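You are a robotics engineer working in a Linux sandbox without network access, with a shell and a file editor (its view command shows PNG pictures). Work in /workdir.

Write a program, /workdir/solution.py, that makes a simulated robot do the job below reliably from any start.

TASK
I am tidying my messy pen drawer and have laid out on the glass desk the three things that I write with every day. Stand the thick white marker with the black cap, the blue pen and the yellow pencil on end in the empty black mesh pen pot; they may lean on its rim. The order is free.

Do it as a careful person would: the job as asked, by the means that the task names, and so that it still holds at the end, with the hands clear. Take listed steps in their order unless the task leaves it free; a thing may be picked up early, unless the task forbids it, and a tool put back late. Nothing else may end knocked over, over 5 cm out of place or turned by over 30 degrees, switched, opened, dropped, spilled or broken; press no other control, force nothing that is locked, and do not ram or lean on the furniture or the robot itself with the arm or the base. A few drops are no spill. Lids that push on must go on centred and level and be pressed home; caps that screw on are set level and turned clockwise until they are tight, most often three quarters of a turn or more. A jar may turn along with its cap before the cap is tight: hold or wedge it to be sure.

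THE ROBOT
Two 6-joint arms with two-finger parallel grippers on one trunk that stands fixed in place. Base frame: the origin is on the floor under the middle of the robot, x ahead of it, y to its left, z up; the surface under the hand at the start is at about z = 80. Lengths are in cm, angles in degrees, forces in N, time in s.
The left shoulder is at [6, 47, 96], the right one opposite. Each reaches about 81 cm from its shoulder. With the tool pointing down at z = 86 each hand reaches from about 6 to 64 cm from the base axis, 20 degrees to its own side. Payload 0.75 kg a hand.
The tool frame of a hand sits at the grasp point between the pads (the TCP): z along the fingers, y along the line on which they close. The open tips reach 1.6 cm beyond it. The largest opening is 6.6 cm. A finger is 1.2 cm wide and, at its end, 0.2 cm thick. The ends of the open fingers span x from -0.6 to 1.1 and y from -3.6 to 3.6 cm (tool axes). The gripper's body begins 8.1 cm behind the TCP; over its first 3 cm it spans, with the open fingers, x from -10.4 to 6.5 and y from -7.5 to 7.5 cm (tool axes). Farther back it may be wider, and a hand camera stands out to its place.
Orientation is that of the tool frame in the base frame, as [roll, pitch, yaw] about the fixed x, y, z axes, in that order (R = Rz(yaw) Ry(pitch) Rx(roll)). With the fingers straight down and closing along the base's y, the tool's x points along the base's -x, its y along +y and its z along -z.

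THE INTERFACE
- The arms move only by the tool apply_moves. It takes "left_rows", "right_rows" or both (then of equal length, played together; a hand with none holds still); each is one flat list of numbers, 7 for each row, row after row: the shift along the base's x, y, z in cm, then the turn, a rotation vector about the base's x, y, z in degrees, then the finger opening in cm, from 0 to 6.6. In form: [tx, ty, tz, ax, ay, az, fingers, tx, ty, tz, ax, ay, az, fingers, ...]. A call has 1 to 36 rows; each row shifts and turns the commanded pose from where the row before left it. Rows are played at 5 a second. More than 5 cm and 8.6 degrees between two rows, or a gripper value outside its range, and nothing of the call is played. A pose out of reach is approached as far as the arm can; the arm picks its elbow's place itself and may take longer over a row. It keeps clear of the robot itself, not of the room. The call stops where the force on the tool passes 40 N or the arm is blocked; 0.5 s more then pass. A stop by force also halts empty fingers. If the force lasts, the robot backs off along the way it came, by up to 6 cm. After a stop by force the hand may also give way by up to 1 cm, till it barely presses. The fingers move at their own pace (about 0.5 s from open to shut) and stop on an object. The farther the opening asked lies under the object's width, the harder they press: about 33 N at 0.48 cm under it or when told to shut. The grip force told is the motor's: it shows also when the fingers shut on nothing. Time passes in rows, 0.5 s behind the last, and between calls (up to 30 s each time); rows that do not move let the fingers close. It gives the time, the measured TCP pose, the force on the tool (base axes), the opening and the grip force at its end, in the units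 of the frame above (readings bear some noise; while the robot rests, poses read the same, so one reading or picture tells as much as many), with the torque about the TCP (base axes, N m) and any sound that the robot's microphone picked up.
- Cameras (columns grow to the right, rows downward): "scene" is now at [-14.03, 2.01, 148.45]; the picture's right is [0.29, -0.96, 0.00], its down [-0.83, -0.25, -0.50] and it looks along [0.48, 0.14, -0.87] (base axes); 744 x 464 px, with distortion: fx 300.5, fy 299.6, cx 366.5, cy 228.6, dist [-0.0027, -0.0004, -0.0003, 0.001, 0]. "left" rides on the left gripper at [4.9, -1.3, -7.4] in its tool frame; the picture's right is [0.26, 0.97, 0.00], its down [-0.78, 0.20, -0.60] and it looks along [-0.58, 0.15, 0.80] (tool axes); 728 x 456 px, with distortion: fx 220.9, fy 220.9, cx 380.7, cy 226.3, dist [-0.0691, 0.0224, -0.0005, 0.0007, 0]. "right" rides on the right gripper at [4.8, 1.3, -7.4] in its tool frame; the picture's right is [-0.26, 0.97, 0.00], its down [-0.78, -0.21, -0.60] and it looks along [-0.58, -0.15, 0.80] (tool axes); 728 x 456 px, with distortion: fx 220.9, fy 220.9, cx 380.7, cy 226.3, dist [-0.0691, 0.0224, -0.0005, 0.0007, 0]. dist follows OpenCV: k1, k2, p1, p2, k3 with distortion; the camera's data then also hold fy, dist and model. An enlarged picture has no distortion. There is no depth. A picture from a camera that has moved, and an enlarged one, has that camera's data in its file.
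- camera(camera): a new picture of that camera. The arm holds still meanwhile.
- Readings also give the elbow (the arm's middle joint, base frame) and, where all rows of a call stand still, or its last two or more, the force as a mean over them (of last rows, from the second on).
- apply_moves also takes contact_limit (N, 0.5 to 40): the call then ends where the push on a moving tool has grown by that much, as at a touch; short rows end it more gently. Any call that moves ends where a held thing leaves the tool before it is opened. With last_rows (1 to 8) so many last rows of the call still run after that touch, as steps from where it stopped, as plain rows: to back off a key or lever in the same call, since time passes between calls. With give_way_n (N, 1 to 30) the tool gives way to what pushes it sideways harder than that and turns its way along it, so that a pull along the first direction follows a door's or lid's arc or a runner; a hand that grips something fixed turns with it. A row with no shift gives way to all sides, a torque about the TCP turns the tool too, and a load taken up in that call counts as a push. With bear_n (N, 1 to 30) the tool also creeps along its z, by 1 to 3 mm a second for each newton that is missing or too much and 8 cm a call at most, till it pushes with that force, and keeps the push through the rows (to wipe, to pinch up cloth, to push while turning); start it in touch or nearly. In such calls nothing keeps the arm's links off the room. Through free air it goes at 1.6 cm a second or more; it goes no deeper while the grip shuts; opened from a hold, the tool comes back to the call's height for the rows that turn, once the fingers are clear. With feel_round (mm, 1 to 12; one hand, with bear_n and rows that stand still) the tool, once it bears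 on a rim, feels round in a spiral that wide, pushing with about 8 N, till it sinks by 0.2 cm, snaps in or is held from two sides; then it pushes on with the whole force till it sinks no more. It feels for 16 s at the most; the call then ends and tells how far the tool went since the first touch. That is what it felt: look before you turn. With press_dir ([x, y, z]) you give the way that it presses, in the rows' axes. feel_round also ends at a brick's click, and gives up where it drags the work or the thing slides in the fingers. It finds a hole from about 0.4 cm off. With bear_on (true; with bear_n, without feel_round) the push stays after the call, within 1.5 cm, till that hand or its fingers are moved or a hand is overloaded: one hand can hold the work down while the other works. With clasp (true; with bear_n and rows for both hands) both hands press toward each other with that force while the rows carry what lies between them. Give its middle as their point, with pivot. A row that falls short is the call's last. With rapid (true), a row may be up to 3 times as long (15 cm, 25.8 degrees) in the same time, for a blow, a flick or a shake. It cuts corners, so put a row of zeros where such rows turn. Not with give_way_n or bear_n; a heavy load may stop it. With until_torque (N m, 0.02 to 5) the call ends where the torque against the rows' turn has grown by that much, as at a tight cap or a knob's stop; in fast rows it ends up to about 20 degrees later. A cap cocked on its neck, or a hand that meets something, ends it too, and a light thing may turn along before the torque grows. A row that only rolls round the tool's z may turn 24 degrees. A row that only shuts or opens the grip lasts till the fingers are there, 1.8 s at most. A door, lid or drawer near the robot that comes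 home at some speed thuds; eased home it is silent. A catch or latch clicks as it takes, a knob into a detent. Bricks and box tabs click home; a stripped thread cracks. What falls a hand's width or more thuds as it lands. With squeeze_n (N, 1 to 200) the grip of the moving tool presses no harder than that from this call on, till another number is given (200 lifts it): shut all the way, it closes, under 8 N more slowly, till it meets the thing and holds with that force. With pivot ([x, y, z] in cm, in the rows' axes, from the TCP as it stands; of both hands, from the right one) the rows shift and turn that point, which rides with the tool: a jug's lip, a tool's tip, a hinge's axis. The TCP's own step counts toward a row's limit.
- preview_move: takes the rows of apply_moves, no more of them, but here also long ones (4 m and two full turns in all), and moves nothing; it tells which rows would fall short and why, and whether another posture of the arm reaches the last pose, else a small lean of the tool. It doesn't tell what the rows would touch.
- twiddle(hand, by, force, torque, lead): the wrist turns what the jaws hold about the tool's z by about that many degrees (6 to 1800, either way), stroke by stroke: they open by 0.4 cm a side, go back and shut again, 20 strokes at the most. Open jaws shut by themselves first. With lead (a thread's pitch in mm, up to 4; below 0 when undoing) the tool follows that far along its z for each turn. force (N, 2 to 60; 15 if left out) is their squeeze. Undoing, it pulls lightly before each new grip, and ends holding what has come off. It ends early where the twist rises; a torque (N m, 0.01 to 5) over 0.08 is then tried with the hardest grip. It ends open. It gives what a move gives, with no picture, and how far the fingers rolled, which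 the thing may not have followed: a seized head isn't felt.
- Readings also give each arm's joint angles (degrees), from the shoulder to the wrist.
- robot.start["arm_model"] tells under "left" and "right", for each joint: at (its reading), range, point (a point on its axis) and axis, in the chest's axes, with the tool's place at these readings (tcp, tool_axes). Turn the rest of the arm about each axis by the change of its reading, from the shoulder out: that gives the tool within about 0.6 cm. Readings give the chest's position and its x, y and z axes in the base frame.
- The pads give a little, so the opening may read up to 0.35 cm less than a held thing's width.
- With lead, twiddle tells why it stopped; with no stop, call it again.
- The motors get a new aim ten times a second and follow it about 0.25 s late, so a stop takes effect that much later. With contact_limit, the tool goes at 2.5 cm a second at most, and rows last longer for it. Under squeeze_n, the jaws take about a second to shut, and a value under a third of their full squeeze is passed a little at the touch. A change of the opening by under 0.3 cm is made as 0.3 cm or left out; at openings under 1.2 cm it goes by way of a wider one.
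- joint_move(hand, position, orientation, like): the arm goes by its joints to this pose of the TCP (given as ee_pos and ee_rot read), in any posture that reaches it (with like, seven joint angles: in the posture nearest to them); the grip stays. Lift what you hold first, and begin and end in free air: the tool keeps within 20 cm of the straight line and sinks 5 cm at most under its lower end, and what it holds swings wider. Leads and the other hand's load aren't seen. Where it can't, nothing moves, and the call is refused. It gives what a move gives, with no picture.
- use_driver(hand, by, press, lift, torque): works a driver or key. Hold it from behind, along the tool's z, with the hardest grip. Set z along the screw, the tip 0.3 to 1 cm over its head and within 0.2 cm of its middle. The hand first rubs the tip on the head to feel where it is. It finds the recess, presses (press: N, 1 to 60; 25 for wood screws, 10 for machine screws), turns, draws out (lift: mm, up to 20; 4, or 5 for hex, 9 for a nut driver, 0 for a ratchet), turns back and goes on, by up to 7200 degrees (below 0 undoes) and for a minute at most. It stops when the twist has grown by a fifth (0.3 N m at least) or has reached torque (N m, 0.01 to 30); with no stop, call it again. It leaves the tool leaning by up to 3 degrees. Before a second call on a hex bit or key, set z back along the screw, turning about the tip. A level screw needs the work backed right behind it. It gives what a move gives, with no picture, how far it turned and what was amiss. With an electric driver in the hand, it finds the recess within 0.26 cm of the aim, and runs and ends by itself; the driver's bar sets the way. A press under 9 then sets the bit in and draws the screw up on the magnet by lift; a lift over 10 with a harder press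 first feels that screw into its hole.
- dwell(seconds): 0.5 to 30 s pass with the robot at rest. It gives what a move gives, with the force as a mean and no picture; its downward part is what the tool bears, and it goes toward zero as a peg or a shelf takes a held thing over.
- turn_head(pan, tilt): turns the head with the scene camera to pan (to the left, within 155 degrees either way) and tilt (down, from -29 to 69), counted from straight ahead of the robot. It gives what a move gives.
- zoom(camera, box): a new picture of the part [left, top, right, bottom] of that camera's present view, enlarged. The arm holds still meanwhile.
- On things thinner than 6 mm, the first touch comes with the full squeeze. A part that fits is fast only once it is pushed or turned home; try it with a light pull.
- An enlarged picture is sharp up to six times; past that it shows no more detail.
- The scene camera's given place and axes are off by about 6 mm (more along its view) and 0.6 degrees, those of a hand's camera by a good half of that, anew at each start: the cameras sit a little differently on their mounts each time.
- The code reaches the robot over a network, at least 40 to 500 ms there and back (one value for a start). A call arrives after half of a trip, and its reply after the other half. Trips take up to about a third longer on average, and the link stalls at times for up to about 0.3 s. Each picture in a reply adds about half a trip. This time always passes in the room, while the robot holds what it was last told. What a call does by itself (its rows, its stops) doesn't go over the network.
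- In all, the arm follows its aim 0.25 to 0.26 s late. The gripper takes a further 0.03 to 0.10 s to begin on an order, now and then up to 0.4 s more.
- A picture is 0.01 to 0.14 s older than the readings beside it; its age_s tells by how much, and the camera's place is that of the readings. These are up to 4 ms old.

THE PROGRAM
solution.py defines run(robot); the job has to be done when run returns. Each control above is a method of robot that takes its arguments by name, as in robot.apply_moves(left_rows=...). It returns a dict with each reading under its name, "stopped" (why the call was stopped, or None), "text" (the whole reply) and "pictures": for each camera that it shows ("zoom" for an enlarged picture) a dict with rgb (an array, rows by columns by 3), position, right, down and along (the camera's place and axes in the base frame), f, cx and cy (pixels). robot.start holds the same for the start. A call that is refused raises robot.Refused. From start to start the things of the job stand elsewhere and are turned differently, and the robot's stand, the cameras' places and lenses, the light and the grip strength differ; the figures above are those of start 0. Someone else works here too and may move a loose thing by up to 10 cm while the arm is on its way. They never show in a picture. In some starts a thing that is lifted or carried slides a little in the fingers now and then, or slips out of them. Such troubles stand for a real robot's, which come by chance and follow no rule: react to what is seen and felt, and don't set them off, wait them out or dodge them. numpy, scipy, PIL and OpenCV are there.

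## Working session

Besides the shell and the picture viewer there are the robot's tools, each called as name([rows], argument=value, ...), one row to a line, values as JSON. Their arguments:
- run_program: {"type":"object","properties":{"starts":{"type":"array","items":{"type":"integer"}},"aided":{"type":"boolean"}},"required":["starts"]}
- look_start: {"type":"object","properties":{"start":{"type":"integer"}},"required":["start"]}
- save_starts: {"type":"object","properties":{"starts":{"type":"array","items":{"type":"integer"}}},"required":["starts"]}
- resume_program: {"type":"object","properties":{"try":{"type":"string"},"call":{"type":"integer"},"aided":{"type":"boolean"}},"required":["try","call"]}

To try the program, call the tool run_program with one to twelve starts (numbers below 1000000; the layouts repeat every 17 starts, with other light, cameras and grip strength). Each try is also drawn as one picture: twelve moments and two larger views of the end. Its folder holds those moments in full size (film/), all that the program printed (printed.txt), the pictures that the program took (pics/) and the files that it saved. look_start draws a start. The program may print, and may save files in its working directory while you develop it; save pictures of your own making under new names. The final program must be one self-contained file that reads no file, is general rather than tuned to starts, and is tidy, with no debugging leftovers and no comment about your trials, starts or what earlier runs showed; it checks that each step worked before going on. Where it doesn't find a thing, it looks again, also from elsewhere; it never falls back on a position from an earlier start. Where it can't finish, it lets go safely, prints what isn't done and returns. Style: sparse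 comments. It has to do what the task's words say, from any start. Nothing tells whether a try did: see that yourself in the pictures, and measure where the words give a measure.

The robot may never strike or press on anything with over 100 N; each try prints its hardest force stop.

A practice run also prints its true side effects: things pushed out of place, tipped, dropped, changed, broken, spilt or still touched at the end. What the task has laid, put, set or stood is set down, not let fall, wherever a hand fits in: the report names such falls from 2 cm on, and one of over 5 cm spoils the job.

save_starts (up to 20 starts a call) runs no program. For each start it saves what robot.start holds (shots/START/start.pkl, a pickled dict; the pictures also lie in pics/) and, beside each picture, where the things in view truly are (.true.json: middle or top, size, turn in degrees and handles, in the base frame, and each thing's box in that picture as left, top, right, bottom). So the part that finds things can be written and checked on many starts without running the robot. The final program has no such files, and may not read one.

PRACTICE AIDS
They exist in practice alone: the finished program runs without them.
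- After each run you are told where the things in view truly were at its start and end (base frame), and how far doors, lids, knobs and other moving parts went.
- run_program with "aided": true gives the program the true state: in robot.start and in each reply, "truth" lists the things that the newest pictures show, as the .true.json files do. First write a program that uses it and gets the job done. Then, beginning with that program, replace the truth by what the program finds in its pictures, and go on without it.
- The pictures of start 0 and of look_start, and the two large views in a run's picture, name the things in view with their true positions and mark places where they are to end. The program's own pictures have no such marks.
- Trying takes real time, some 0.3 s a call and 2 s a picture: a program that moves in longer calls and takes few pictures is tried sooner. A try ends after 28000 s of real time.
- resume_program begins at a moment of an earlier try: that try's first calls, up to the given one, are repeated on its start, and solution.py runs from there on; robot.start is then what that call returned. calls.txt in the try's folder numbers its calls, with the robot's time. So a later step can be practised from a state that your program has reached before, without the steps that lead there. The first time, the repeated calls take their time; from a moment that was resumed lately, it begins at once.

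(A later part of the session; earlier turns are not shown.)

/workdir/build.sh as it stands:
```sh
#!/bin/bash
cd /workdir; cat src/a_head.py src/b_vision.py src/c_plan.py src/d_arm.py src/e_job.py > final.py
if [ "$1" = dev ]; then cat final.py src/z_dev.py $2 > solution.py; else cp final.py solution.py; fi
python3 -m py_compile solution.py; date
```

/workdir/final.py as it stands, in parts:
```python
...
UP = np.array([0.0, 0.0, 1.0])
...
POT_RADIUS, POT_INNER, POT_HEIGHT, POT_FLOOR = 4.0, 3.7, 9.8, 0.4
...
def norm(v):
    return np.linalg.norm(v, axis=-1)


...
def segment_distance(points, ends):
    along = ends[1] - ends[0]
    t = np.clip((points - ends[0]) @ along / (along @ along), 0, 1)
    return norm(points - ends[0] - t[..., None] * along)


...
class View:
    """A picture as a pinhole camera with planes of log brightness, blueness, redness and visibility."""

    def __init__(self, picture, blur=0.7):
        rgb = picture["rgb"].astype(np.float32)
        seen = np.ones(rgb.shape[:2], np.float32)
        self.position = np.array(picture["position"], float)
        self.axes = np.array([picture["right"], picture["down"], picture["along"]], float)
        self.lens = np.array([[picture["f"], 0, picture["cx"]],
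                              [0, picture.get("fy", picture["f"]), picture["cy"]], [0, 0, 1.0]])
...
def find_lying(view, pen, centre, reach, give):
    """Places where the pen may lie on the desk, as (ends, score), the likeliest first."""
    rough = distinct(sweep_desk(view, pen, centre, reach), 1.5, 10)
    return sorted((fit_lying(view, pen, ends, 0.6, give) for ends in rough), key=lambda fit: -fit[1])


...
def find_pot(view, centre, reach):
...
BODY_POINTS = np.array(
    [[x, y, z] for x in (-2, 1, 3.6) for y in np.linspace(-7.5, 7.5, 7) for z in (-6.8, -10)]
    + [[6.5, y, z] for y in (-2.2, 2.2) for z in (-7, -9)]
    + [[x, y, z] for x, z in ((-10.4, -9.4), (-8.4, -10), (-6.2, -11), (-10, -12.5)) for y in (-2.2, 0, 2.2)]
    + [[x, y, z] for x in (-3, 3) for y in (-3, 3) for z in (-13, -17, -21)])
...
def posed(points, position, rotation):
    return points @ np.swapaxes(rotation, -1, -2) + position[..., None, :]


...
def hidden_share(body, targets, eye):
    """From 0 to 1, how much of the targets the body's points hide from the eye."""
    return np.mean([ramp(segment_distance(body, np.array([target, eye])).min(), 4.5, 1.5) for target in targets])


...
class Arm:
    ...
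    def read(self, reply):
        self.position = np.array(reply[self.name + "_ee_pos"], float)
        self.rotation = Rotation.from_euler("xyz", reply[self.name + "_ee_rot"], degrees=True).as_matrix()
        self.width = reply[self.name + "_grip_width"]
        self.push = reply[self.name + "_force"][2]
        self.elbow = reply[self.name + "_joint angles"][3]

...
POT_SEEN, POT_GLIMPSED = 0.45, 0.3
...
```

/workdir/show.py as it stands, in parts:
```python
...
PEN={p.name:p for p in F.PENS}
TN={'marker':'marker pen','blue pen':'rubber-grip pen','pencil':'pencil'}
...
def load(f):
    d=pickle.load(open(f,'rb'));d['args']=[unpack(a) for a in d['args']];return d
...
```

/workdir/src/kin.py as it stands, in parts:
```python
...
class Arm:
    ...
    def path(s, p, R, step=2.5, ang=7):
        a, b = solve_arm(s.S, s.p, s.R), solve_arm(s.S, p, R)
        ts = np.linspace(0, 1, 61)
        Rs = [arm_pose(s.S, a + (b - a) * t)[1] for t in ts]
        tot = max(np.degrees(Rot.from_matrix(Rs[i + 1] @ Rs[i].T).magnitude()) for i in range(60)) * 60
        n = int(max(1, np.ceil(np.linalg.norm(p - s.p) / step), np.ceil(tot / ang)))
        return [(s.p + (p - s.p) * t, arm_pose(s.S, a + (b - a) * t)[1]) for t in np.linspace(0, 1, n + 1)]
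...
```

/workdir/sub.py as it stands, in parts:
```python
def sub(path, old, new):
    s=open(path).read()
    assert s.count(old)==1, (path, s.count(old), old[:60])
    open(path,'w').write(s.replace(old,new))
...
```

```bash
cd /workdir && cat src/e_job.py
```

```text
# ---------------------------------------------------------------- the job

POT_SEEN, POT_GLIMPSED = 0.45, 0.3
LYING_SEEN, LYING_GLIMPSED = 0.55, 0.35
NEAR_CLEAR, NEAR_SEEN = 0.55, 0.42
HELD_CLEAR, HELD_SEEN, STANDING_SEEN = 0.5, 0.35, 0.42
ATTEMPTS = 9


def zoom_box(view, point, width):
    """A box of that many pixels across round the point, kept inside the view."""
    rows, columns = view.planes.shape[:2]
    size = np.array([width, width * rows / columns])
    corner = np.clip(view.pixels(point) - size / 2, 0, [columns, rows] - size)
    return [float(v) for v in (*corner, *(corner + size))]


def same_place(ends, other):
    return norm(ends - other).max() < 3


class Job:
    def __init__(self, robot):
        self.robot = robot
        self.arms = [Arm(robot, "left"), Arm(robot, "right")]
        self.scene = self.background = self.side_view = self.watch_box = None
        self.pot = self.taken_from = None
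        self.lying, self.standing = {}, {}
        self.brought = set()
        self.setbacks = dict.fromkeys(PENS, 0)
        self.tried_grasps = {pen: [] for pen in PENS}  # (ends, arm, top)
        self.false_leads = {pen: [] for pen in PENS}

    # ---- getting about

    def other(self, arm):
        return self.arms[arm is self.arms[0]]

    def layout(self):
        return Layout(self.pot, self.standing, self.lying, self.scene.position)

    def travel(self, arm, position, rotation):
        pot = DESK_MIDDLE if self.pot is None else self.pot
        arm.travel(position, rotation, pot, self.standing)

    def park(self, arm):
        position = np.array([28.0, 0.8 * arm.shoulder[1], DESK_Z + 26])
        rotation = leaning_tool(0, 0)
        if norm(arm.position - position) > 4 or angle_between(arm.rotation, rotation) > 10:
            self.travel(arm, position, rotation)

    def back_out(self, arm):
        """Raises a hand, and the pen in it, clear of the desk and the pot."""
        direction = UP
        if arm.pen is not None:
            ends = arm.held_ends()
            along = unit(ends[ends[:, 2].argmax()] - ends[ends[:, 2].argmin()])
            direction = along if along[2] > 0.8 else UP
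        rise = entry_height(self.standing) - arm.points()[:, 2].min()
        if rise > 0:
            goal = arm.position + direction * (rise + SLACK - arm.slack) / direction[2]
            arm.glide(within_reach(arm.shoulder, goal, arm.rotation), speed=1.5)

    # ---- finding things

    def aim_head(self):
        sight = DESK_MIDDLE - self.robot.start["pictures"]["scene"]["position"]
        self.robot.turn_head(pan=float(bearing(sight)), tilt=float(np.degrees(np.arcsin(-unit(sight)[2]))))
        self.scene = View(self.robot.camera(camera="scene")["pictures"]["scene"])

    def zoom_scene(self, point, width):
        """An enlarged scene view, that many cm across at the point."""
        pixels = width * self.scene.lens[0, 0] / norm(point - self.scene.position)
        reply = self.robot.zoom(camera="scene", box=zoom_box(self.scene, point, pixels))
        return View(reply["pictures"]["zoom"])

    def views_from_hands(self):
        """Yields views of the desk from the hands' cameras, with the middle of what each shows."""
        for arm, (x, y) in itertools.product(self.arms, ((32, 22), (30, 4), (46, 10))):
            spot = np.array([x, y * np.sign(arm.shoulder[1]), DESK_Z + 22])
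            rotation = leaning_tool(bearing(spot - arm.shoulder), 22)
            self.park(self.other(arm))
            arm.opening = WIDE_OPEN
            self.travel(arm, within_reach(arm.shoulder, spot, rotation), rotation)
            view = arm.look()
            yield view, view.position + rotation[:, 2] * (DESK_Z - view.position[2]) / rotation[2, 2]

    def put_pot(self, foot):
        if self.pot is not None:
            self.standing = {pen: ends + foot - self.pot for pen, ends in self.standing.items()}
        self.pot = foot

    def locate_pot(self, view):
        foot, score = find_pot(view, DESK_MIDDLE, 32)
        if score < POT_SEEN:
            foot, score = find_pot(self.zoom_scene(foot + 5 * UP, 45), foot, 12)
        if score < POT_SEEN:
            for hand_view, middle in self.views_from_hands():
                foot, score = find_pot(hand_view, middle, 25)
                if score > POT_SEEN:
                    break
            else:
                raise Trouble("the pen pot is not to be seen")
        self.put_pot(foot)

    def track_pot(self, view):
        """Updates the pot's place from a scene view; tells how far it has moved, or None if it is hidden."""
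        foot, score = find_pot(view, self.pot, 12)
        if norm(foot - self.pot) > 1.5 and score < POT_SEEN:
            foot, score = find_pot(view, self.pot, 1.0)
        if score < POT_GLIMPSED:
            return None
        moved = norm(foot - self.pot)
        self.put_pot(foot)
        return moved

    def spot(self, view, pen, centre, reach, give):
        """The likeliest place of the pen on the desk, as (ends, score); places that proved wrong count less."""
        places = [(ends, score - 0.15 * min(sum(same_place(ends, lead) for lead in self.false_leads[pen]), 2))
                  for ends, score in find_lying(view, pen, centre, reach, give)
                  if segment_distance(self.pot, ends) > POT_RADIUS - 0.8]
        return max(places, key=lambda place: place[1], default=(None, 0))

    def survey(self):
        """Finds the pot and the pens on the desk; returns each one's likeliest place, also a doubtful one."""
        for arm in self.arms:
            self.park(arm)
        view = self.zoom_scene(DESK_MIDDLE, 95)
        if self.background is None:
            self.background = copy.deepcopy(view)
        self.locate_pot(view)
        ring = self.pot + POT_RADIUS * heading(np.arange(0, 360, 15))
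        view.hide(np.vstack([ring, ring + POT_HEIGHT * UP]))
        places = {pen: self.spot(view, pen, DESK_MIDDLE, 38, 0.5) for pen in PENS if pen not in self.standing}
        self.lying = {pen: ends for pen, (ends, score) in places.items() if score > LYING_SEEN}
        return places

    def locate(self, pen):
        """Finds the pen, on the desk or in the pot, looking from more places if need be."""
        guess, guess_score = self.survey()[pen]
        if pen in self.brought and (guess_score < LYING_SEEN or segment_distance(self.pot, guess) < 12):
            for watcher in self.arms:
                self.park(self.other(watcher))
                self.watch_pot(watcher)
                ends, score = fit_standing(self.see_pot(watcher), pen, self.pot)
                if score > max(STANDING_SEEN, guess_score - 0.1):
                    self.standing[pen] = ends
                    self.lying.pop(pen, None)
                if pen in self.standing or pen in self.lying:
                    return
        if pen in self.lying:
            return
        for view, middle in self.views_from_hands():
            ends, score = self.spot(view, pen, middle, 24, 2.0)
            if score > LYING_SEEN:
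                # The scene camera places things more exactly.
                agree = guess_score > LYING_GLIMPSED and norm(ends - guess).max() < 5
                self.lying[pen] = guess if agree else ends
                return
        if guess_score < LYING_GLIMPSED:
            self.setbacks[pen] += 2
            raise Trouble(f"the {pen.name} is not to be seen")
        self.lying[pen] = guess

    def watch_pot(self, watcher):
        """Brings a free hand to where its camera sees the pot from the side, and aligns that view on the pot."""
        watcher.opening = WIDE_OPEN
        for _ in range(2):
            self.travel(watcher, *plan_watch(watcher.shoulder, self.pot, self.scene.position,
                                             self.other(watcher).points()))
            moved = self.track_pot(self.zoom_scene(self.pot + 14 * UP, 48))
            self.watch_box = zoom_box(watcher.look(), self.pot + 13 * UP, 430)
            self.side_view, score = align_on_pot(watcher.look(self.watch_box), self.pot)
            if moved is not None and moved < 2 and score > POT_GLIMPSED:
                return
        raise Trouble("the pen pot cannot be seen from two sides")

    def see_pot(self, watcher):
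        """New views of the pot from the scene camera and from the watching hand."""
        scene = self.zoom_scene(self.pot + 14 * UP, 48)
        if self.track_pot(scene) is None:
            raise Trouble("the pen pot is out of sight")
        scene.discount(self.background)
        side = watcher.look(self.watch_box)
        side.position, side.axes = self.side_view.position, self.side_view.axes
        return [scene, side]

    def inspect_pot(self, watcher, newest):
        """Notes how the pens in the pot lean now; tells whether the newest one is seen there."""
        views, seen = self.see_pot(watcher), set()
        for pen, known in self.standing.items():
            ends, score = fit_standing(views, pen, self.pot, [known[:, 2].argmax()])
            if score > STANDING_SEEN:
                seen.add(pen)
            if pen in seen or pen is newest:
                self.standing[pen] = ends
        return newest in seen

    def confirm_standing(self, arm, pen):
        """Looks for the released pen in the pot from both sides; if the others hide it, checks the desk instead."""
        if self.inspect_pot(self.other(arm), pen):
            return
        self.park(self.other(arm))
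        self.watch_pot(arm)
        if self.inspect_pot(arm, pen):
            return
        ends = self.standing.pop(pen)
        self.survey()
        if pen in self.lying:
            raise Trouble(f"the {pen.name} did not stay in the pot")
        print(f"The {pen.name} went into the pot and is not on the desk, but it cannot be made out in there.")
        self.standing[pen] = ends

    # ---- taking a pen

    def sight_pen(self, arm, pen, ends, reach, on_desk=False):
        """The pen's place as the hand's own camera shows it."""
        shift = on_desk * (DESK_Z + tip_depth(arm.rotation, arm.width) - arm.position[2]) * UP
        view = arm.look().moved(np.eye(3), shift)
        seen, score = fit_lying(view, pen, ends, reach, 2.0)
        if score < NEAR_CLEAR:
            # An enlarged picture is exposed for the desk rather than for the dark fingers.
            near = ends[norm(ends - arm.position).argmin()]
            view = arm.look(zoom_box(view, (near + ends.mean(0)) / 2, 440)).moved(np.eye(3), shift)
            seen, score = max((seen, score), fit_lying(view, pen, ends, reach, 2.0), key=lambda fit: fit[1])
        if score < NEAR_SEEN or fit_lying(view, pen, seen[::-1], 4.0, 2.0)[1] > score + 0.15:
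            self.false_leads[pen].append(self.lying[pen])
            raise Trouble(f"the {pen.name} is not where it was seen")
        return seen

    def check_unmoved(self, pen):
        view = self.zoom_scene(DESK_MIDDLE, 95)
        if (self.track_pot(view) or 0) > 2:
            raise Trouble("the pen pot has been moved")
        ends, score = fit_lying(view, pen, self.lying[pen], 4.0, 0.5)
        if score > LYING_SEEN and not self.setbacks[pen] and segment_distance(ends, self.lying[pen]).max() > 2:
            raise Trouble(f"the {pen.name} has been moved")

    def approach(self, arm, pen, grasp):
        """Brings the open fingers down round the pen, guided by the hand's camera."""
        arm.opening = pick_opening(pen, grasp)
        self.travel(arm, *tool_pose(arm.shoulder, arm.raised(grasp_pose(pen, self.lying[pen], grasp), DESK_Z + 11)))
        ends = first_seen = self.sight_pen(arm, pen, self.lying[pen], 4.0)
        self.check_unmoved(pen)
        for _ in range(4):
            if norm(ends - first_seen)[grasp.top] > 4:
                raise Trouble(f"the {pen.name} has been moved")
            position, rotation = grasp_pose(pen, ends, grasp)
            arm.glide(position + 3.2 * UP, rotation)
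            arm.settle(position + 3.2 * UP, rotation, 0.3, 2)
            ends = self.sight_pen(arm, pen, ends, 2.4)
            position, rotation = grasp_pose(pen, ends, grasp)
            if norm((position - arm.position)[:2]) > 1.5:
                continue
            low = np.r_[position[:2], DESK_Z + tip_depth(rotation, arm.opening) + 1.1]
            arm.glide(low, rotation, 1.0)
            arm.settle(low, rotation, 0.3, 2)
            if self.straddle(arm, pen, grasp, ends):
                return
            arm.glide(arm.position + (SLACK + 4) * UP)
        raise Trouble(f"the fingers did not get round the {pen.name}")

    def straddle(self, arm, pen, grasp, ends):
        """Sets the fingertips on the desk and checks that the pen lies between them where it is to be gripped."""
        for _ in range(3):
            position, rotation = grasp_pose(pen, ends, grasp)
            floor = DESK_Z + tip_depth(rotation, arm.opening)
            if not arm.touch_down(-UP, arm.position[2] - floor + 2.2, position) or arm.position[2] > floor + 1.6:
                return False
            arm.ease_off()
            ends = self.sight_pen(arm, pen, ends, 1.6, on_desk=True)
            miss = (grasp_pose(pen, ends, grasp)[0] - arm.position) * [1, 1, 0]
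            along = unit(ends[1] - ends[0])
            if abs(miss @ along) < 0.6 and norm(np.cross(miss, along)) < arm.opening / 2 - pen.radius - 0.5:
                return True
            if norm(miss) > 2.5:
                return False
            arm.hop(miss)
        return False

    def grip(self, arm, pen, grasp):
        if grasp.roll:
            # The lower finger rises as it closes, so the hand has to follow it down.
            arm.set_fingers(2 * pen.radius + 0.7)
            arm.touch_down(-UP, 1.2, arm.position)
            arm.ease_off()
        arm.set_fingers(0.0)
        if not pen.radius < arm.width < 2 * pen.radius + 0.6:
            raise Trouble(f"the fingers missed the {pen.name}")
        arm.pen, arm.held = pen, ends_in_hand(pen, grasp)
        self.taken_from = (arm.position, arm.rotation)
        del self.lying[pen]
        arm.glide(within_reach(arm.shoulder, arm.position + 6 * UP, arm.rotation), speed=1.5)

    def move_to_pot(self, pen):
        """Takes the pen by one end and stands it in the pot. A grasp already tried there is less favoured."""
        ends = self.lying[pen]
        tried = [(arm, top) for place, arm, top in self.tried_grasps[pen] if same_place(place, ends)]
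        plan = plan_grasp(self.arms, pen, self.layout(), tried)
        if plan is None:
            self.setbacks[pen] += 2
            self.false_leads[pen].append(ends)
            raise Trouble(f"no hand can take the {pen.name} where it lies")
        arm, grasp = plan
        self.tried_grasps[pen].append((ends, arm, grasp.top))
        self.park(self.other(arm))
        self.approach(arm, pen, grasp)
        self.grip(arm, pen, grasp)
        self.stand(arm, grasp.top)

    def lay_back(self, arm):
        """Lays the held pen down where it was taken."""
        position, rotation = self.taken_from
        self.back_out(arm)
        self.park(self.other(arm))
        self.travel(arm, position + 4 * UP, rotation)
        arm.put_down(position)

    # ---- standing it in the pot

    def choose_lane(self, arm, top, near=None, shun=()):
        lanes = free_lanes(arm.pen, self.layout())
        _, lane, rotation = plan_insertion(arm.shoulder, arm.pen, arm.held, top, self.layout(), lanes, near, shun)
        if lane is None:
            raise Trouble(f"there is no way into the pot for the {arm.pen.name} as it is held")
        return lane, rotation

    def measure_held(self, arm, top, reach):
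        """The held pen's ends as they are seen against the pot, or None. It may have swivelled between the pads."""
        views, fits = self.see_pot(self.other(arm)), []
        for swivel in (0, -25, 25, -50, 50):
            expected = posed(arm.held, arm.position, arm.rotation @ turn(np.array([0, 1.0, 0]), swivel))
            fits.append(fit_held(views, arm.pen, expected, top, reach))
            if fits[-1][1] > HELD_CLEAR:
                break
        ends, score = max(fits, key=lambda fit: fit[1])
        return ends if score > HELD_SEEN else None

    def line_up(self, arm, top, shun):
        """Holds the pen over a free lane into the pot, and returns that lane. Poses that fail are added to shun."""
        watcher, height = self.other(arm), entry_height(self.standing)
        self.brought.add(arm.pen)
        for _ in range(3):
            self.track_pot(self.zoom_scene(self.pot + 5 * UP, 48))
            lane, rotation = self.choose_lane(arm, top, shun=shun)
            self.park(watcher)
            self.travel(arm, *lane_pose(lane, arm.held, top, rotation, height + 1))
            self.watch_pot(watcher)
            ends = self.measure_held(arm, top, 6.0)
            if ends is None:
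                shun.append(rotation)
                continue
            arm.note_held(ends)
            lane, rotation = self.choose_lane(arm, top, arm.rotation, shun)
            if angle_between(rotation, arm.rotation) < 35:
                arm.glide(*lane_pose(lane, arm.held, top, rotation, height))
                return lane
        raise Trouble(f"the {arm.pen.name} could not be lined up with the pot")

    def bring_to(self, arm, top, lane, height):
        """Moves the pen's foot down the lane to that height, and returns the pen's ends as seen there, or None."""
        pose = lane_pose(lane, arm.held, top, arm.rotation, height)
        arm.glide(*pose, speed=1.2)
        arm.settle(*pose)
        return self.measure_held(arm, top, 3.0)

    def enter(self, arm, top, lane):
        """Threads the pen into the pot along the lane; tells whether it is in, and the pot where it was."""
        pot, rim = self.pot, DESK_Z + POT_HEIGHT
        line = np.array([lane.foot, lane.foot + 40 * lane.up])
        for height in (entry_height(self.standing), rim + 1.4):
            for _ in range(3):
                ends = self.bring_to(arm, top, lane, height)
                if ends is None or norm(self.pot - pot) > 0.8:
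                    return False
                arm.note_held(ends)
                off = segment_distance(ends, line)
                if off[1 - top] < 0.6 and off[top] < 1.2:
                    break
            if off[1 - top] > 1.3:
                return False
        ends = self.bring_to(arm, top, lane, rim - 4.5)
        if ends is not None:
            # Seen through the mesh, the pen's place is less sure than before.
            arm.note_held((ends + arm.held_ends()) / 2)
        foot = arm.held_ends()[1 - top]
        return norm(self.pot - pot) < 0.8 and norm((foot - pot)[:2]) < POT_INNER and foot[2] < rim - 3

    def set_down(self, arm, top, lane):
        """Lowers the pen till it stands on the pot's floor; tells whether it got there."""
        pose = lane_pose(lane, arm.held, top, arm.rotation, lane.foot[2] + 1.2)
        arm.glide(*pose, speed=0.8)
        arm.settle(*pose, rounds=2)
        position, rotation = lane_pose(lane, arm.held, top, arm.rotation, lane.foot[2])
        spare = clearance(posed(hand_round(arm.pen, arm.held, top), position, rotation), self.pot, {})
        arm.touch_down(-lane.up, (arm.position - position) @ lane.up + min(spare, 1.2), position)
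        arm.ease_off()
        return arm.held_ends()[1 - top, 2] < lane.foot[2] + 1.6

    def stand(self, arm, top):
        pen, shun = arm.pen, []
        for _ in range(3):
            lane = self.line_up(arm, top, shun)
            if self.enter(arm, top, lane) and self.set_down(arm, top, lane):
                break
            shun.append(arm.rotation)
            self.back_out(arm)
        else:
            raise Trouble(f"the {pen.name} does not go into the pot")
        self.standing[pen] = arm.held_ends()
        arm.let_go()
        arm.glide(arm.position + 7 * lane.up, speed=1.2)
        self.park(arm)
        self.confirm_standing(arm, pen)

    # ---- the whole of it

    def free_hands(self):
        for arm in self.arms:
            if arm.pen is not None:
                self.lay_back(arm)
            elif arm.opening == 0:
                arm.let_go()
        for arm in self.arms:
            self.back_out(arm)
            self.park(arm)

    def next_pen(self):
        """The pens go in their order, but one that keeps failing waits for the others."""
        waiting = [pen for pen in PENS if pen not in self.standing and self.setbacks[pen] < ATTEMPTS]
        return min(waiting, key=lambda pen: self.setbacks[pen] // 3, default=None)

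    def recover(self):
        for _ in range(3):
            try:
                return self.free_hands()
            except Trouble as trouble:
                print(f"Setback: {trouble}.")
        raise Trouble("the hands do not get clear")

    def work(self):
        self.aim_head()
        for pen in iter(self.next_pen, None):
            try:
                self.locate(pen)
                if pen in self.lying:
                    self.move_to_pot(pen)
            except (Trouble, self.robot.Refused) as trouble:
                print(f"Setback: {trouble}.")
                self.recover()
            self.setbacks[pen] += 1
        self.recover()

    def give_up(self):
        """Sets down whatever is still held, right where it is."""
        for arm in self.arms:
            with contextlib.suppress(Trouble, self.robot.Refused):
                if arm.pen is not None:
                    arm.put_down(arm.position + (DESK_Z - arm.points()[:, 2].min()) * UP)
                    self.back_out(arm)


def run(robot):
    job = Job(robot)
    try:
        job.work()
    except (Trouble, robot.Refused) as trouble:
        print(f"Stopped: {trouble}.")
        job.give_up()
    left = [pen.name for pen in PENS if pen not in job.standing]
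    print("Not done: not in the pot: " + ", ".join(left) + "." if left else "All three stand in the pot.")
```

```bash
cd /workdir && cat src/z_dev.py sub.py summ.py lg.sh && ls runs | tail -20 && ls runs/014_start0 | head -40
```

```text
# ---- development logging
import pickle, time, sys
np.set_printoptions(precision=2, suppress=True, linewidth=200)
_log = open('log.txt', 'w', buffering=1); _n = [0]; _T = {}; _now = [0.0]; _Tt = {}
TN = {'marker': 'marker pen', 'blue pen': 'rubber-grip pen', 'pencil': 'pencil'}
def say(*a): print(f'{_now[0]:6.1f}', *a, file=_log)
class _Robot:
    def __init__(s, r): s.r = r; s.start = r.start; s.Refused = r.Refused; s.note(r.start); s.calls = 0
    def note(s, rep):
        _now[0] = rep.get('time_s', _now[0])
        if rep.get('pictures'):
            for t in rep.get('truth') or []:
                if 'centre' in t: _T[t['name']] = t; _Tt[t['name']] = _now[0]
    def __getattr__(s, k):
        def f(**kw):
            rep = getattr(s.r, k)(**kw); s.note(rep); s.calls += 1
            if k == 'apply_moves':
                h = 'left' if 'left_rows' in kw else 'right'
                print(s.calls, _now[0], h, len(kw[h + '_rows']) // 7, np.reshape(kw[h + '_rows'], (-1, 7))[:, :3].sum(0), rep[h + '_ee_pos'], rep[h + '_force'], rep[h + '_grip_width'], rep[h + '_joint angles'], rep['text'].split('head pan')[1].partition('\n')[2], file=open('moves.txt', 'a'))
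            return rep
        return f
_vi = View.__init__
def _init(s, picture, blur=0.7): _vi(s, picture, blur); s.pic = picture; s.blur = blur; s.hulls = []
View.__init__ = _init
_vh = View.hide
def _hide(s, pts): _vh(s, pts); s.hulls.append(pts)
View.hide = _hide
def _pack(x):
    if isinstance(x, View): return dict(VIEW=1, pic={k: (cv2.imencode('.png', v)[1] if k == 'rgb' else v) for k, v in x.pic.items()}, blur=x.blur, hulls=x.hulls, position=x.position, axes=x.axes)
    if isinstance(x, Pen): return x.name
    if isinstance(x, list): return [_pack(v) for v in x]
    return x
def _true(pen):
    t = _T.get(TN[pen.name])
    return 'unknown' if not t else f"true {t['centre']} yaw {t['yaw']} z {t['foot_top_z']} age {_now[0] - _Tt[TN[pen.name]]:.0f}"
_depth = [0]
def _wrap(name, text):
    f = globals()[name]
    def g(*a, **k):
        _depth[0] += 1; t0 = time.process_time()
        try: r = f(*a, **k)
        finally: _depth[0] -= 1
        if not _depth[0]:
            _n[0] += 1; say(f'#{_n[0]} {name}', text(a, r), f'({time.process_time() - t0:.1f}s)')
            if name.startswith(('fi', 'al')): pickle.dump(dict(fn=name, args=[_pack(v) for v in a], result=r if name != 'align_on_pot' else r[1], truth=dict(_T), age={k: _now[0] - v for k, v in _Tt.items()}), open(f'd{_n[0]:03d}_{name}.pkl', 'wb'))
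        return r
    globals()[name] = g
def _e(e): return f'{e.mean(0)} yaw {bearing(e[1] - e[0]):.0f} z {e[:, 2]}'
_wrap('find_pot', lambda a, r: f"{r[0][:2]} {r[1]:.2f} true {_T.get('pen pot', {}).get('centre')}")
_wrap('align_on_pot', lambda a, r: f'{r[1]:.2f} {Rotation.from_matrix(r[0].axes.T @ a[0].axes).as_rotvec(degrees=True)} {r[0].position - a[0].position}')
_wrap('find_lying', lambda a, r: f'{a[1].name} {_e(r[0][0])} {np.array([x[1] for x in r[:4]])} {_true(a[1])}')
_wrap('fit_lying', lambda a, r: f'{a[1].name} {_e(r[0])} {r[1]:.2f} {_true(a[1])}')
_wrap('fit_held', lambda a, r: f'{a[1].name} {_e(r[0])} {r[1]:.2f} shift {(r[0] - a[2]).ravel()} {_true(a[1])}')
_wrap('fit_standing', lambda a, r: f'{a[1].name} {_e(r[0])} {r[1]:.2f} {_true(a[1])}')
_wrap('plan_grasp', lambda a, r: r and f'{r[0].name} {r[1]}')
_wrap('plan_insertion', lambda a, r: f'cost {r[0]:.1f}' + ('' if r[1] is None else f' foot {r[1].foot - a[4].pot} up {r[1].up} z {r[2][:, 2]}'))
_td = Arm.touch_down
def _touch(s, d, limit, target):
    z = s.position[2]; r = _td(s, d, limit, target); say('touch', s.name, r, f'from {z} to {s.position} limit {limit:.1f} target {target}'); return r
Arm.touch_down = _touch
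_sf = Arm.set_fingers
def _set(s, o): _sf(s, o); say('fingers', s.name, round(o, 1), s.width, f'call {s.robot.calls}')
Arm.set_fingers = _set
_ti = Trouble.__init__
_nt = [0]
def _tr(s, m):
    _ti(s, m); say('TROUBLE', m); _nt[0] += 1
    if _nt[0] > 8: raise SystemExit('too many troubles')
Trouble.__init__ = _tr
_run = run
def run(robot): _run(_Robot(robot))
def sub(path, old, new):
    s=open(path).read()
    assert s.count(old)==1, (path, s.count(old), old[:60])
    open(path,'w').write(s.replace(old,new))
def between(path, a, b, new):
    s=open(path).read(); i=s.index(a); j=s.index(b,i) if b else len(s)
    open(path,'w').write(s[:i]+new+s[j:])
A,B,P,D,E,Z=('src/'+n+'.py' for n in ('a_head','b_vision','c_plan','d_arm','e_job','z_dev'))
"""compact summary of runs"""
import sys,glob,re,numpy as np
for run in sorted(sum([glob.glob(f'/workdir/runs/{p}') for p in sys.argv[1:]],[]),key=lambda r:int(r.split('start')[1])):
    L=open(run+'/log.txt').read().split('\n'); out=[];sc={}
    pots=[]
    for l in L:
        if 'plan_grasp' in l:
            m=re.search(r'plan_grasp (\w)\w+ Grasp\(top=(\d), side=(-?\d), tilt=(\d+), roll=(-?\d+), skew=(-?\d+)',l); out.append('%s(%s,%s,%s,%s,%s)'%m.groups() if m else 'NOPLAN')
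        elif 'TROUBLE' in l: out.append('!'+l.split()[0]+' '+l.split('TROUBLE the ')[-1][:30])
        elif 'touch' in l and 'False' in l: out.append('notouch')
        elif ' find_pot' in l:
            m=re.search(r'\] ([\d.]+) true \[(.*?)\]',l)
            if m: pots.append(eval(m[2])); sc.setdefault('pot',[]).append(float(m[1]))
        elif ' align_on' in l: sc.setdefault('al',[]).append(float(l.split()[3]))
        elif ' fit_' in l:
            m=re.search(r'fit_(\w+) .*?z \[.*?\] (-?[\d.]+) ',l); sc.setdefault(m[1],[]).append(float(m[2]))
    pots=np.array(pots)
    print(run.split('/')[-1],' '.join(out),'| pot moved %.1f up %.1f |'%(np.linalg.norm(pots-pots[0],axis=1).max(),pots[:,2].max()-84.9),' '.join(f'{k}:{min(v):.2f}({len(v)})' for k,v in sc.items() if k!='lying'))
#!/bin/bash
grep -v -e find_pot -e align_on "$1/log.txt" | sed -E 's/ \([0-9.]+s\)//; s/ age 0//; s/ z \[80\.[0-9]+ 80\.[0-9]+\]//; s/ z \[80.0, 8[01].[0-9]\]//; s/  +/ /g; s/\[ /[/g' | cut -c1-200
013_start6
013_start7
013_start8
013_start9
014_start0
014_start16
014_start18
014_start2
014_start20
014_start23
014_start26
014_start28
014_start30
014_start31
014_start4
014_start5
015_start12
015_start16
015_start3
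015_start8
calls.txt
d001_find_pot.pkl
d002_find_lying.pkl
d003_find_lying.pkl
d004_find_lying.pkl
d006_fit_lying.pkl
d007_fit_lying.pkl
d008_find_pot.pkl
d009_fit_lying.pkl
d010_fit_lying.pkl
d011_fit_lying.pkl
d012_fit_lying.pkl
d013_fit_lying.pkl
d014_find_pot.pkl
d016_find_pot.pkl
d017_align_on_pot.pkl
d018_find_pot.pkl
d019_fit_held.pkl
d021_find_pot.pkl
d022_fit_held.pkl
d023_find_pot.pkl
d024_fit_held.pkl
d025_find_pot.pkl
d026_fit_held.pkl
d027_find_pot.pkl
d028_fit_standing.pkl
d029_find_pot.pkl
d030_find_lying.pkl
d031_find_lying.pkl
d033_fit_lying.pkl
d034_fit_lying.pkl
d035_find_pot.pkl
d036_fit_lying.pkl
d037_fit_lying.pkl
d038_fit_lying.pkl
d039_fit_lying.pkl
d040_fit_lying.pkl
d041_find_pot.pkl
d043_find_pot.pkl
d044_find_lying.pkl
```

```bash
cd /workdir && cat ev7.py | head -60; ls *.py; nproc
```

```text
"""rescoring stored fits (no search) with a changed View"""
import sys,glob; sys.path.insert(0,'/workdir')
from show import *
np.set_printoptions(precision=2,suppress=True,linewidth=200)
def true_ends(t,pen): return np.array(t['centre'])+np.outer([-.5,.5],F.heading(t['yaw']))*pen.length
R={}
for f in sorted(sum([glob.glob(f'/workdir/runs/{p}/d*_fit_lying.pkl') for p in sys.argv[1:]],[])):
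    raw=pickle.load(open(f,'rb')); name=raw['args'][1]; t=raw['truth'].get(TN[name])
    if not t or raw['args'][0]['position'][2]>130: continue
    pen=PEN[name]; e0=raw['args'][2]; te=true_ends(t,pen)
    if (e0[1]-e0[0])@(te[1]-te[0])<0: continue
    present=np.linalg.norm(e0-te,axis=1).max()<4.5
    if present and name!='pencil' and raw['result'][1]>0.7: continue
    d=load(f); v,pen,e0,reach,give=d['args']
    e,s=F.fit_lying(v,pen,e0,reach,2.0)
    R.setdefault((name,present),[]).append((s,raw['result'][1]))
for k in sorted(R):
    r=np.array(R[k]); o=np.argsort(r[:,1]*(1 if k[1] else -1))[:9]; print(k,len(r),'new',r[o,0],'old',r[o,1])
ev1.py
ev2.py
ev3.py
ev4.py
ev5.py
ev6.py
ev7.py
evplan.py
evrand.py
final.py
fr.py
good_v1.py
lean.py
mont.py
pnp.py
show.py
sm.py
solution.py
stats.py
strips.py
sub.py
summ.py
2
```

```bash
cd /workdir && cat > ev8.py <<'EOF'
"""false desk scores of pens that already stand in the pot"""
import sys,glob; sys.path.insert(0,'/workdir')
from show import *
np.set_printoptions(precision=2,suppress=True,linewidth=200)
R={}
for run in sorted(sum([glob.glob(f'/workdir/runs/{p}') for p in sys.argv[1:]],[])):
    fs=sorted(glob.glob(run+'/d*_find_lying.pkl'))
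    d=load(fs[-1]); v=d['args'][0]
    if v.position[2]<130: continue
    T=d['truth']; pot=np.array(T['pen pot']['centre']); pot[2]=80
    out=[]
    for name,pen in PEN.items():
        t=T.get(TN[name])
        if t is None or t['centre'][2]>83:
            pl=[(s,e) for e,s in F.find_lying(v,pen,F.DESK_MIDDLE,38,0.5) if F.segment_distance(pot,e)>3.2]
            out.append(f'{name} {pl[0][0]:.2f} at {pl[0][1].mean(0)[:2]} dpot {F.segment_distance(pot,pl[0][1]):.0f}')
    print(run.split('/')[-1],out,flush=True)
EOF
./build.sh dev; timeout 560 python3 ev8.py '014*' '013*'
```

```text
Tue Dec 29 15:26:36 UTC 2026
013_start1 ['marker 0.51 at [20.78 -5.71] dpot 30', 'blue pen 0.38 at [63.6   1.32] dpot 6']
013_start10 ['marker 0.44 at [66.5  -5.74] dpot 36', 'blue pen 0.36 at [94.09  1.71] dpot 63']
013_start11 ['marker 0.44 at [18.65 -7.73] dpot 19', 'blue pen 0.42 at [58.25 -8.83] dpot 18']
013_start12 ['marker 0.47 at [55.52 42.62] dpot 49', 'blue pen 0.35 at [55.53 50.54] dpot 57']
013_start13 ['marker 0.51 at [19.84 -8.55] dpot 18', 'blue pen 0.35 at [94.62  4.52] dpot 51']
013_start14 ['marker 0.44 at [59.68 40.34] dpot 35', 'blue pen 0.38 at [44.51 10.08] dpot 5']
013_start15 ['marker 0.46 at [19.96 -8.51] dpot 8', 'blue pen 0.37 at [42.25  4.43] dpot 12']
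013_start3 ['marker 0.49 at [59.73 -4.26] dpot 9', 'blue pen 0.31 at [52.61 -8.97] dpot 6']
013_start6 ['marker 0.47 at [20.32 -8.07] dpot 18', 'blue pen 0.40 at [57.27 -8.61] dpot 12']
013_start7 ['marker 0.56 at [53.29 -7.03] dpot 6', 'blue pen 0.36 at [95.11  5.13] dpot 49']
013_start8 ['marker 0.46 at [51.34  9.48] dpot 13', 'blue pen 0.35 at [95.33  7.47] dpot 49']
013_start9 ['marker 0.51 at [55.66 35.28] dpot 42', 'blue pen 0.41 at [52.34 -6.32] dpot 7']
014_start0 ['marker 0.53 at [43.37  7.29] dpot 11', 'blue pen 0.44 at [39.3 12.1] dpot 5']
014_start16 ['marker 0.40 at [19.88 -8.35] dpot 13', 'blue pen 0.37 at [56.21 -9.03] dpot 16']
014_start18 ['marker 0.47 at [43.14  2.43] dpot 4', 'blue pen 0.37 at [59.68 -1.08] dpot 5']
014_start2 ['marker 0.46 at [55.52 41.07] dpot 30', 'blue pen 0.34 at [55.96 49.84] dpot 38']
014_start20 ['marker 0.55 at [61.74 -4.52] dpot 10', 'blue pen 0.32 at [52.39 -8.83] dpot 6']
014_start23 ['marker 0.46 at [20.75 -8.19] dpot 18', 'blue pen 0.39 at [52.83 -4.58] dpot 8']
014_start26 ['marker 0.52 at [54.55 29.8 ] dpot 37', 'blue pen 0.37 at [55.17 49.95] dpot 56']
014_start28 ['marker 0.45 at [53.6  44.11] dpot 42', 'blue pen 0.35 at [95.49  6.16] dpot 53']
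014_start30 ['marker 0.40 at [63.1  -2.67] dpot 22', 'blue pen 0.36 at [94.06  5.16] dpot 51']
014_start31 ['marker 0.45 at [ 42.73 -26.03] dpot 30', 'blue pen 0.40 at [44.37  9.51] dpot 5']
014_start4 ['marker 0.45 at [52.54  9.9 ] dpot 18', 'blue pen 0.41 at [95.25  8.87] dpot 55']
014_start5 ['marker 0.46 at [59.77 34.84] dpot 44', 'blue pen 0.37 at [94.63  3.89] dpot 49']
```

```bash
cd /workdir && for r in runs/01[2-5]_start*; do [ -f $r/log.txt ] && echo "$(basename $r) $(grep ' find_pot' $r/log.txt | sed -E 's/.*\] ([0-9.]+) true.*/\1/' | head -14 | tr '\n' ' ') | al $(grep ' align_on' $r/log.txt | awk '{print $4}' | tr '\n' ' ')"; done
```

```text
012_start0 0.69 0.46 0.69 0.64 0.76 0.77 0.76 0.75 0.71 0.71 0.77 0.77 0.71 0.65  | al 0.48 0.49 0.50 0.63 0.46 0.48 
012_start1 0.52 0.52 0.52 0.52 0.62 0.59 0.59 0.60 0.63 0.60 0.60 0.60 0.54 0.54  | al 0.72 0.70 0.60 0.70 0.68 0.73 0.72 0.67 
012_start2 0.71 0.69 0.74 0.74 0.73 0.68 0.69 0.70 0.71 0.68 0.68 0.71 0.71 0.72  | al 0.67 0.67 0.53 
012_start4 0.70 0.70 0.74 0.73 0.73 0.69 0.69 0.73 0.75 0.71 0.71 0.75 0.71 0.67  | al 0.73 0.65 0.69 0.60 
012_start5 0.56 0.56 0.56 0.56 0.63 0.61 0.61 0.56 0.57 0.58 0.62 0.56 0.55 0.63  | al 0.56 0.52 0.57 
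012_start6 0.71 0.36 0.21 0.48 0.75 0.75 0.72 0.71 0.80 0.74 0.72 0.68 0.71 0.67  | al 0.59 0.59 
013_start1 0.53 0.53 0.54 0.54 0.62 0.59 0.61 0.59 0.60 0.64 0.59 0.59 0.60 0.54  | al 0.60 0.74 0.70 0.65 0.66 0.68 0.70 
013_start10 0.54 0.53 0.59 0.56 0.56 0.53 0.54 0.49 0.57 0.54 0.59 0.64 0.55 0.54  | al 0.55 0.54 0.55 
013_start11 0.51 0.51 0.58 0.57 0.58 0.55 0.56 0.53 0.61 0.55 0.54 0.60 0.61 0.61  | al 0.49 0.62 0.57 
013_start12 0.54 0.53 0.59 0.54 0.54 0.53 0.55 0.51 0.59 0.53 0.53 0.59 0.58 0.58  | al 0.66 0.63 0.60 
013_start13 0.45 0.58 0.45 0.55 0.51 0.51 0.48 0.48 0.51 0.63 0.52 0.51 0.64 0.63  | al 0.52 0.48 0.65 
013_start14 0.72 0.71 0.72 0.71 0.77 0.76 0.76 0.74 0.72 0.69 0.76 0.72 0.72 0.75  | al 0.70 0.66 0.67 0.58 0.65 
013_start15 0.56 0.55 0.62 0.62 0.63 0.59 0.57 0.56 0.57 0.53 0.52 0.58 0.57 0.58  | al 0.70 0.66 0.56 
013_start3 0.64 0.64 0.69 0.67 0.68 0.68 0.62 0.63 0.62 0.65 0.65 0.66 0.63 0.63  | al 0.57 0.63 0.47 
013_start6 0.71 0.35 0.28 0.38 0.74 0.74 0.76 0.72 0.74 0.74 0.71 0.66 0.72 0.76  | al 0.58 0.61 0.55 
013_start7 0.73 0.72 0.77 0.72 0.73 0.73 0.73 0.72 0.76 0.72 0.72 0.75 0.76 0.76  | al 0.58 0.57 0.58 
013_start8 0.64 0.64 0.73 0.71 0.71 0.67 0.69 0.62 0.69 0.64 0.63 0.69 0.69 0.69  | al 0.43 0.44 0.47 
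013_start9 0.58 0.58 0.57 0.58 0.66 0.65 0.65 0.61 0.62 0.60 0.66 0.60 0.60 0.66  | al 0.51 0.45 0.50 
014_start0 0.69 0.46 0.42 0.76 0.76 0.76 0.72 0.75 0.75 0.67 0.67 0.75 0.67 0.67  | al 0.63 0.47 0.65 
014_start16 0.66 0.66 0.73 0.70 0.70 0.68 0.66 0.66 0.71 0.70 0.64 0.65 0.69 0.69  | al 0.48 0.68 0.65 
014_start18 0.71 0.71 0.76 0.72 0.72 0.71 0.71 0.64 0.75 0.74 0.74 0.78 0.76 0.76  | al 0.71 0.70 0.60 0.60 
014_start2 0.71 0.69 0.74 0.73 0.73 0.70 0.70 0.65 0.73 0.69 0.69 0.69 0.68 0.73  | al 0.66 0.66 0.56 
014_start20 0.52 0.52 0.61 0.60 0.60 0.58 0.60 0.58 0.55 0.56 0.57 0.58 0.61 0.52  | al 0.62 0.60 0.42 
014_start23 0.64 0.35 0.24 0.64 0.39 0.36 0.68 0.68 0.66 0.65 0.66 0.65 0.69 0.71  | al 0.55 0.64 0.58 
014_start26 0.73 0.72 0.77 0.75 0.75 0.70 0.72 0.71 0.71 0.71 0.68 0.68 0.72 0.72  | al 0.58 0.46 0.53 
014_start28 0.53 0.53 0.53 0.52 0.62 0.63 0.63 0.61 0.61 0.63 0.59 0.50 0.48 0.58  | al 0.63 0.54 0.57 
014_start30 0.74 0.75 0.86 0.84 0.84 0.80 0.80 0.83 0.84 0.78 0.78 0.83 0.83 0.83  | al 0.70 0.68 0.66 
014_start31 0.73 0.71 0.77 0.78 0.78 0.78 0.74 0.76 0.71 0.75 0.68 0.69 0.69 0.69  | al 0.70 0.67 0.64 
014_start4 0.70 0.70 0.70 0.70 0.74 0.75 0.75 0.69 0.69 0.74 0.80 0.76 0.77 0.76  | al 0.68 0.68 0.67 
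014_start5 0.56 0.56 0.62 0.61 0.62 0.58 0.58 0.54 0.63 0.55 0.56 0.63 0.62 0.63  | al 0.56 0.53 0.54 
015_start12 0.53 0.52 0.58 0.58 0.58 0.57 0.53 0.53 0.49 0.58 0.53 0.53 0.53 0.53  | al 0.58 0.61 0.64 0.65 0.58 0.64 
015_start16 0.67 0.67 0.73 0.72 0.72 0.71 0.67 0.67 0.67 0.68 0.61 0.69 0.66 0.66  | al 0.65 0.57 0.65 0.69 0.64 0.68 0.69 0.63 
015_start3 0.64 0.64 0.68 0.68 0.68 0.69 0.68 0.67 0.63 0.64 0.67 0.62 0.61 0.66  | al 0.62 0.63 0.55 0.62 0.45 0.57 
015_start8 0.65 0.64 0.74 0.72 0.72 0.72 0.67 0.68 0.65 0.71 0.63 0.63 0.72 0.70  | al 0.57 0.54 0.45 0.47 0.55 0.45 0.45 
```

```bash
cd /workdir && python3 - <<'EOF'
from sub import *
sub(E,'''    def track_pot(self, view):
        """Updates the pot's place from a scene view; tells how far it has moved, or None if it is hidden."""
        foot, score = find_pot(view, self.pot, 12)
        if norm(foot - self.pot) > 1.5 and score < POT_SEEN:
''','''    def behind_hand(self, point):
        bodies = (posed(BODY_POINTS, arm.position, arm.rotation) for arm in self.arms)
        return any(hidden_share(body, [point], self.scene.position) > 0.7 for body in bodies)

    def track_pot(self, view):
        """Updates the pot's place from a scene view; tells how far it has moved, or None if it is hidden."""
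        foot, score = find_pot(view, self.pot, 12)
        if norm(foot - self.pot) > 1.5 and (score < POT_SEEN or self.behind_hand(foot + POT_HEIGHT * UP)):
''')
sub(E,'''    print("Not done: not in the pot: " + ", ".join(left) + "." if left else "All three stand in the pot.")''',
'''    print(f"Not done: still to be stood in the pot: {', '.join(left)}." if left else "All three were stood in the pot.")
''')
EOF
tail -c 300 src/e_job.py | cat -A | tail -4; ./build.sh; python3 - <<'EOF'
import ast,re
src=open('/workdir/final.py').read()
t=ast.parse(src)
names=set()
for n in ast.walk(t):
    if isinstance(n,(ast.FunctionDef,ast.ClassDef)): names.add(n.name)
for n in t.body:
    if isinstance(n,ast.Assign):
        for x in ast.walk(n.targets[0]):
            if isinstance(x,ast.Name): names.add(x.id)
    if isinstance(n,(ast.Import,ast.ImportFrom)):
        for a in n.names: names.add(a.asname or a.name)
print('unused',[k for k in names if len(re.findall(r'\b'+k+r'\b',src))<2])
# unused locals / params
for f in ast.walk(t):
    if isinstance(f,ast.FunctionDef):
        st={x.id for x in ast.walk(f) if isinstance(x,ast.Name) and isinstance(x.ctx,ast.Store)}|{a.arg for a in f.args.args}
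        ld={x.id for x in ast.walk(f) if isinstance(x,ast.Name) and isinstance(x.ctx,ast.Load)}
        u=st-ld-{'_','self'}
        if u: print(f.name,u)
at=set(re.findall(r'self\.(\w+)',src))
print([a for a in at if len(re.findall(r'\.'+a+r'\b',src))<2])
print(max(len(l) for l in src.split('\n')), sum(len(l)>120 for l in src.split('\n')), len(src.split('\n')))
EOF
```

```text
        job.give_up()$
    left = [pen.name for pen in PENS if pen not in job.standing]$
    print(f"Not done: still to be stood in the pot: {', '.join(left)}." if left else "All three were stood in the pot.")$
$
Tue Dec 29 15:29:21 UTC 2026
unused ['run']
['move_to_pot', 'set_down', 'behind_hand', 'free_hands', 'stand', 'aim_head', 'next_pen', 'check_unmoved', 'way', 'confirm_standing', 'locate', 'lay_back', 'approach', 'straddle', 'locate_pot', 'enter', 'grip', 'line_up']
125 4 1282
```

```bash
cd /workdir && python3 - <<'EOF'
from sub import *
s=open(E).read().rstrip('\n')+'\n'; open(E,'w').write(s)
for p in (A,B,P,D,E):
    for l in open(p):
        if len(l)>121: print(p,len(l),l)
EOF
```

```text
src/b_vision.py 125         self.planes = np.dstack([(red + green + blue) / 3, blue - (red + green) / 2, red - green, seen, np.ones_like(seen)])

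src/b_vision.py 126                 a, b = (np.clip(inner + int(round(way * (s - pen.length / 2) / pitch)), 0, len(line)) for s in (first, last))

src/b_vision.py 122                 zones.append(abs(sums[colour][:, b] - sums[colour][:, a]) / np.maximum(abs(b - a), 1).astype(np.float32))

src/d_arm.py 124                 steps.append(np.r_[here[0] - position, Rotation.from_matrix(here[1] @ rotation.T).as_rotvec(degrees=True)])
```

```bash
cd /workdir && python3 - <<'EOF'
from sub import *
sub(B,'''        self.planes = np.dstack([(red + green + blue) / 3, blue - (red + green) / 2, red - green, seen, np.ones_like(seen)])
''','''        light, novel = (red + green + blue) / 3, np.ones_like(seen)
        self.planes = np.dstack([light, blue - (red + green) / 2, red - green, seen, novel])
''')
sub(B,'''    """A picture as a pinhole camera with planes of log brightness, blueness, redness and visibility."""''',
'''    """A picture as a pinhole camera with planes of log brightness, blueness, redness, visibility and novelty."""''')
sub(B,'''                a, b = (np.clip(inner + int(round(way * (s - pen.length / 2) / pitch)), 0, len(line)) for s in (first, last))
                zones.append(abs(sums[colour][:, b] - sums[colour][:, a]) / np.maximum(abs(b - a), 1).astype(np.float32))
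''','''                a, b = (np.clip(inner + int(round(way * (s - pen.length / 2) / pitch)), 0, len(line))
                        for s in (first, last))
                count = np.maximum(abs(b - a), 1).astype(np.float32)
                zones.append(abs(sums[colour][:, b] - sums[colour][:, a]) / count)
''')
sub(D,'''                steps.append(np.r_[here[0] - position, Rotation.from_matrix(here[1] @ rotation.T).as_rotvec(degrees=True)])
''','''                twist = Rotation.from_matrix(here[1] @ rotation.T).as_rotvec(degrees=True)
                steps.append(np.r_[here[0] - position, twist])
''')
EOF
./build.sh; cmp final.py solution.py && grep -n -i -e pickle -e 'open(' -e truth solution.py; cp final.py good_v2.py
```

```text
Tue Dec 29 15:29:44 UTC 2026
```

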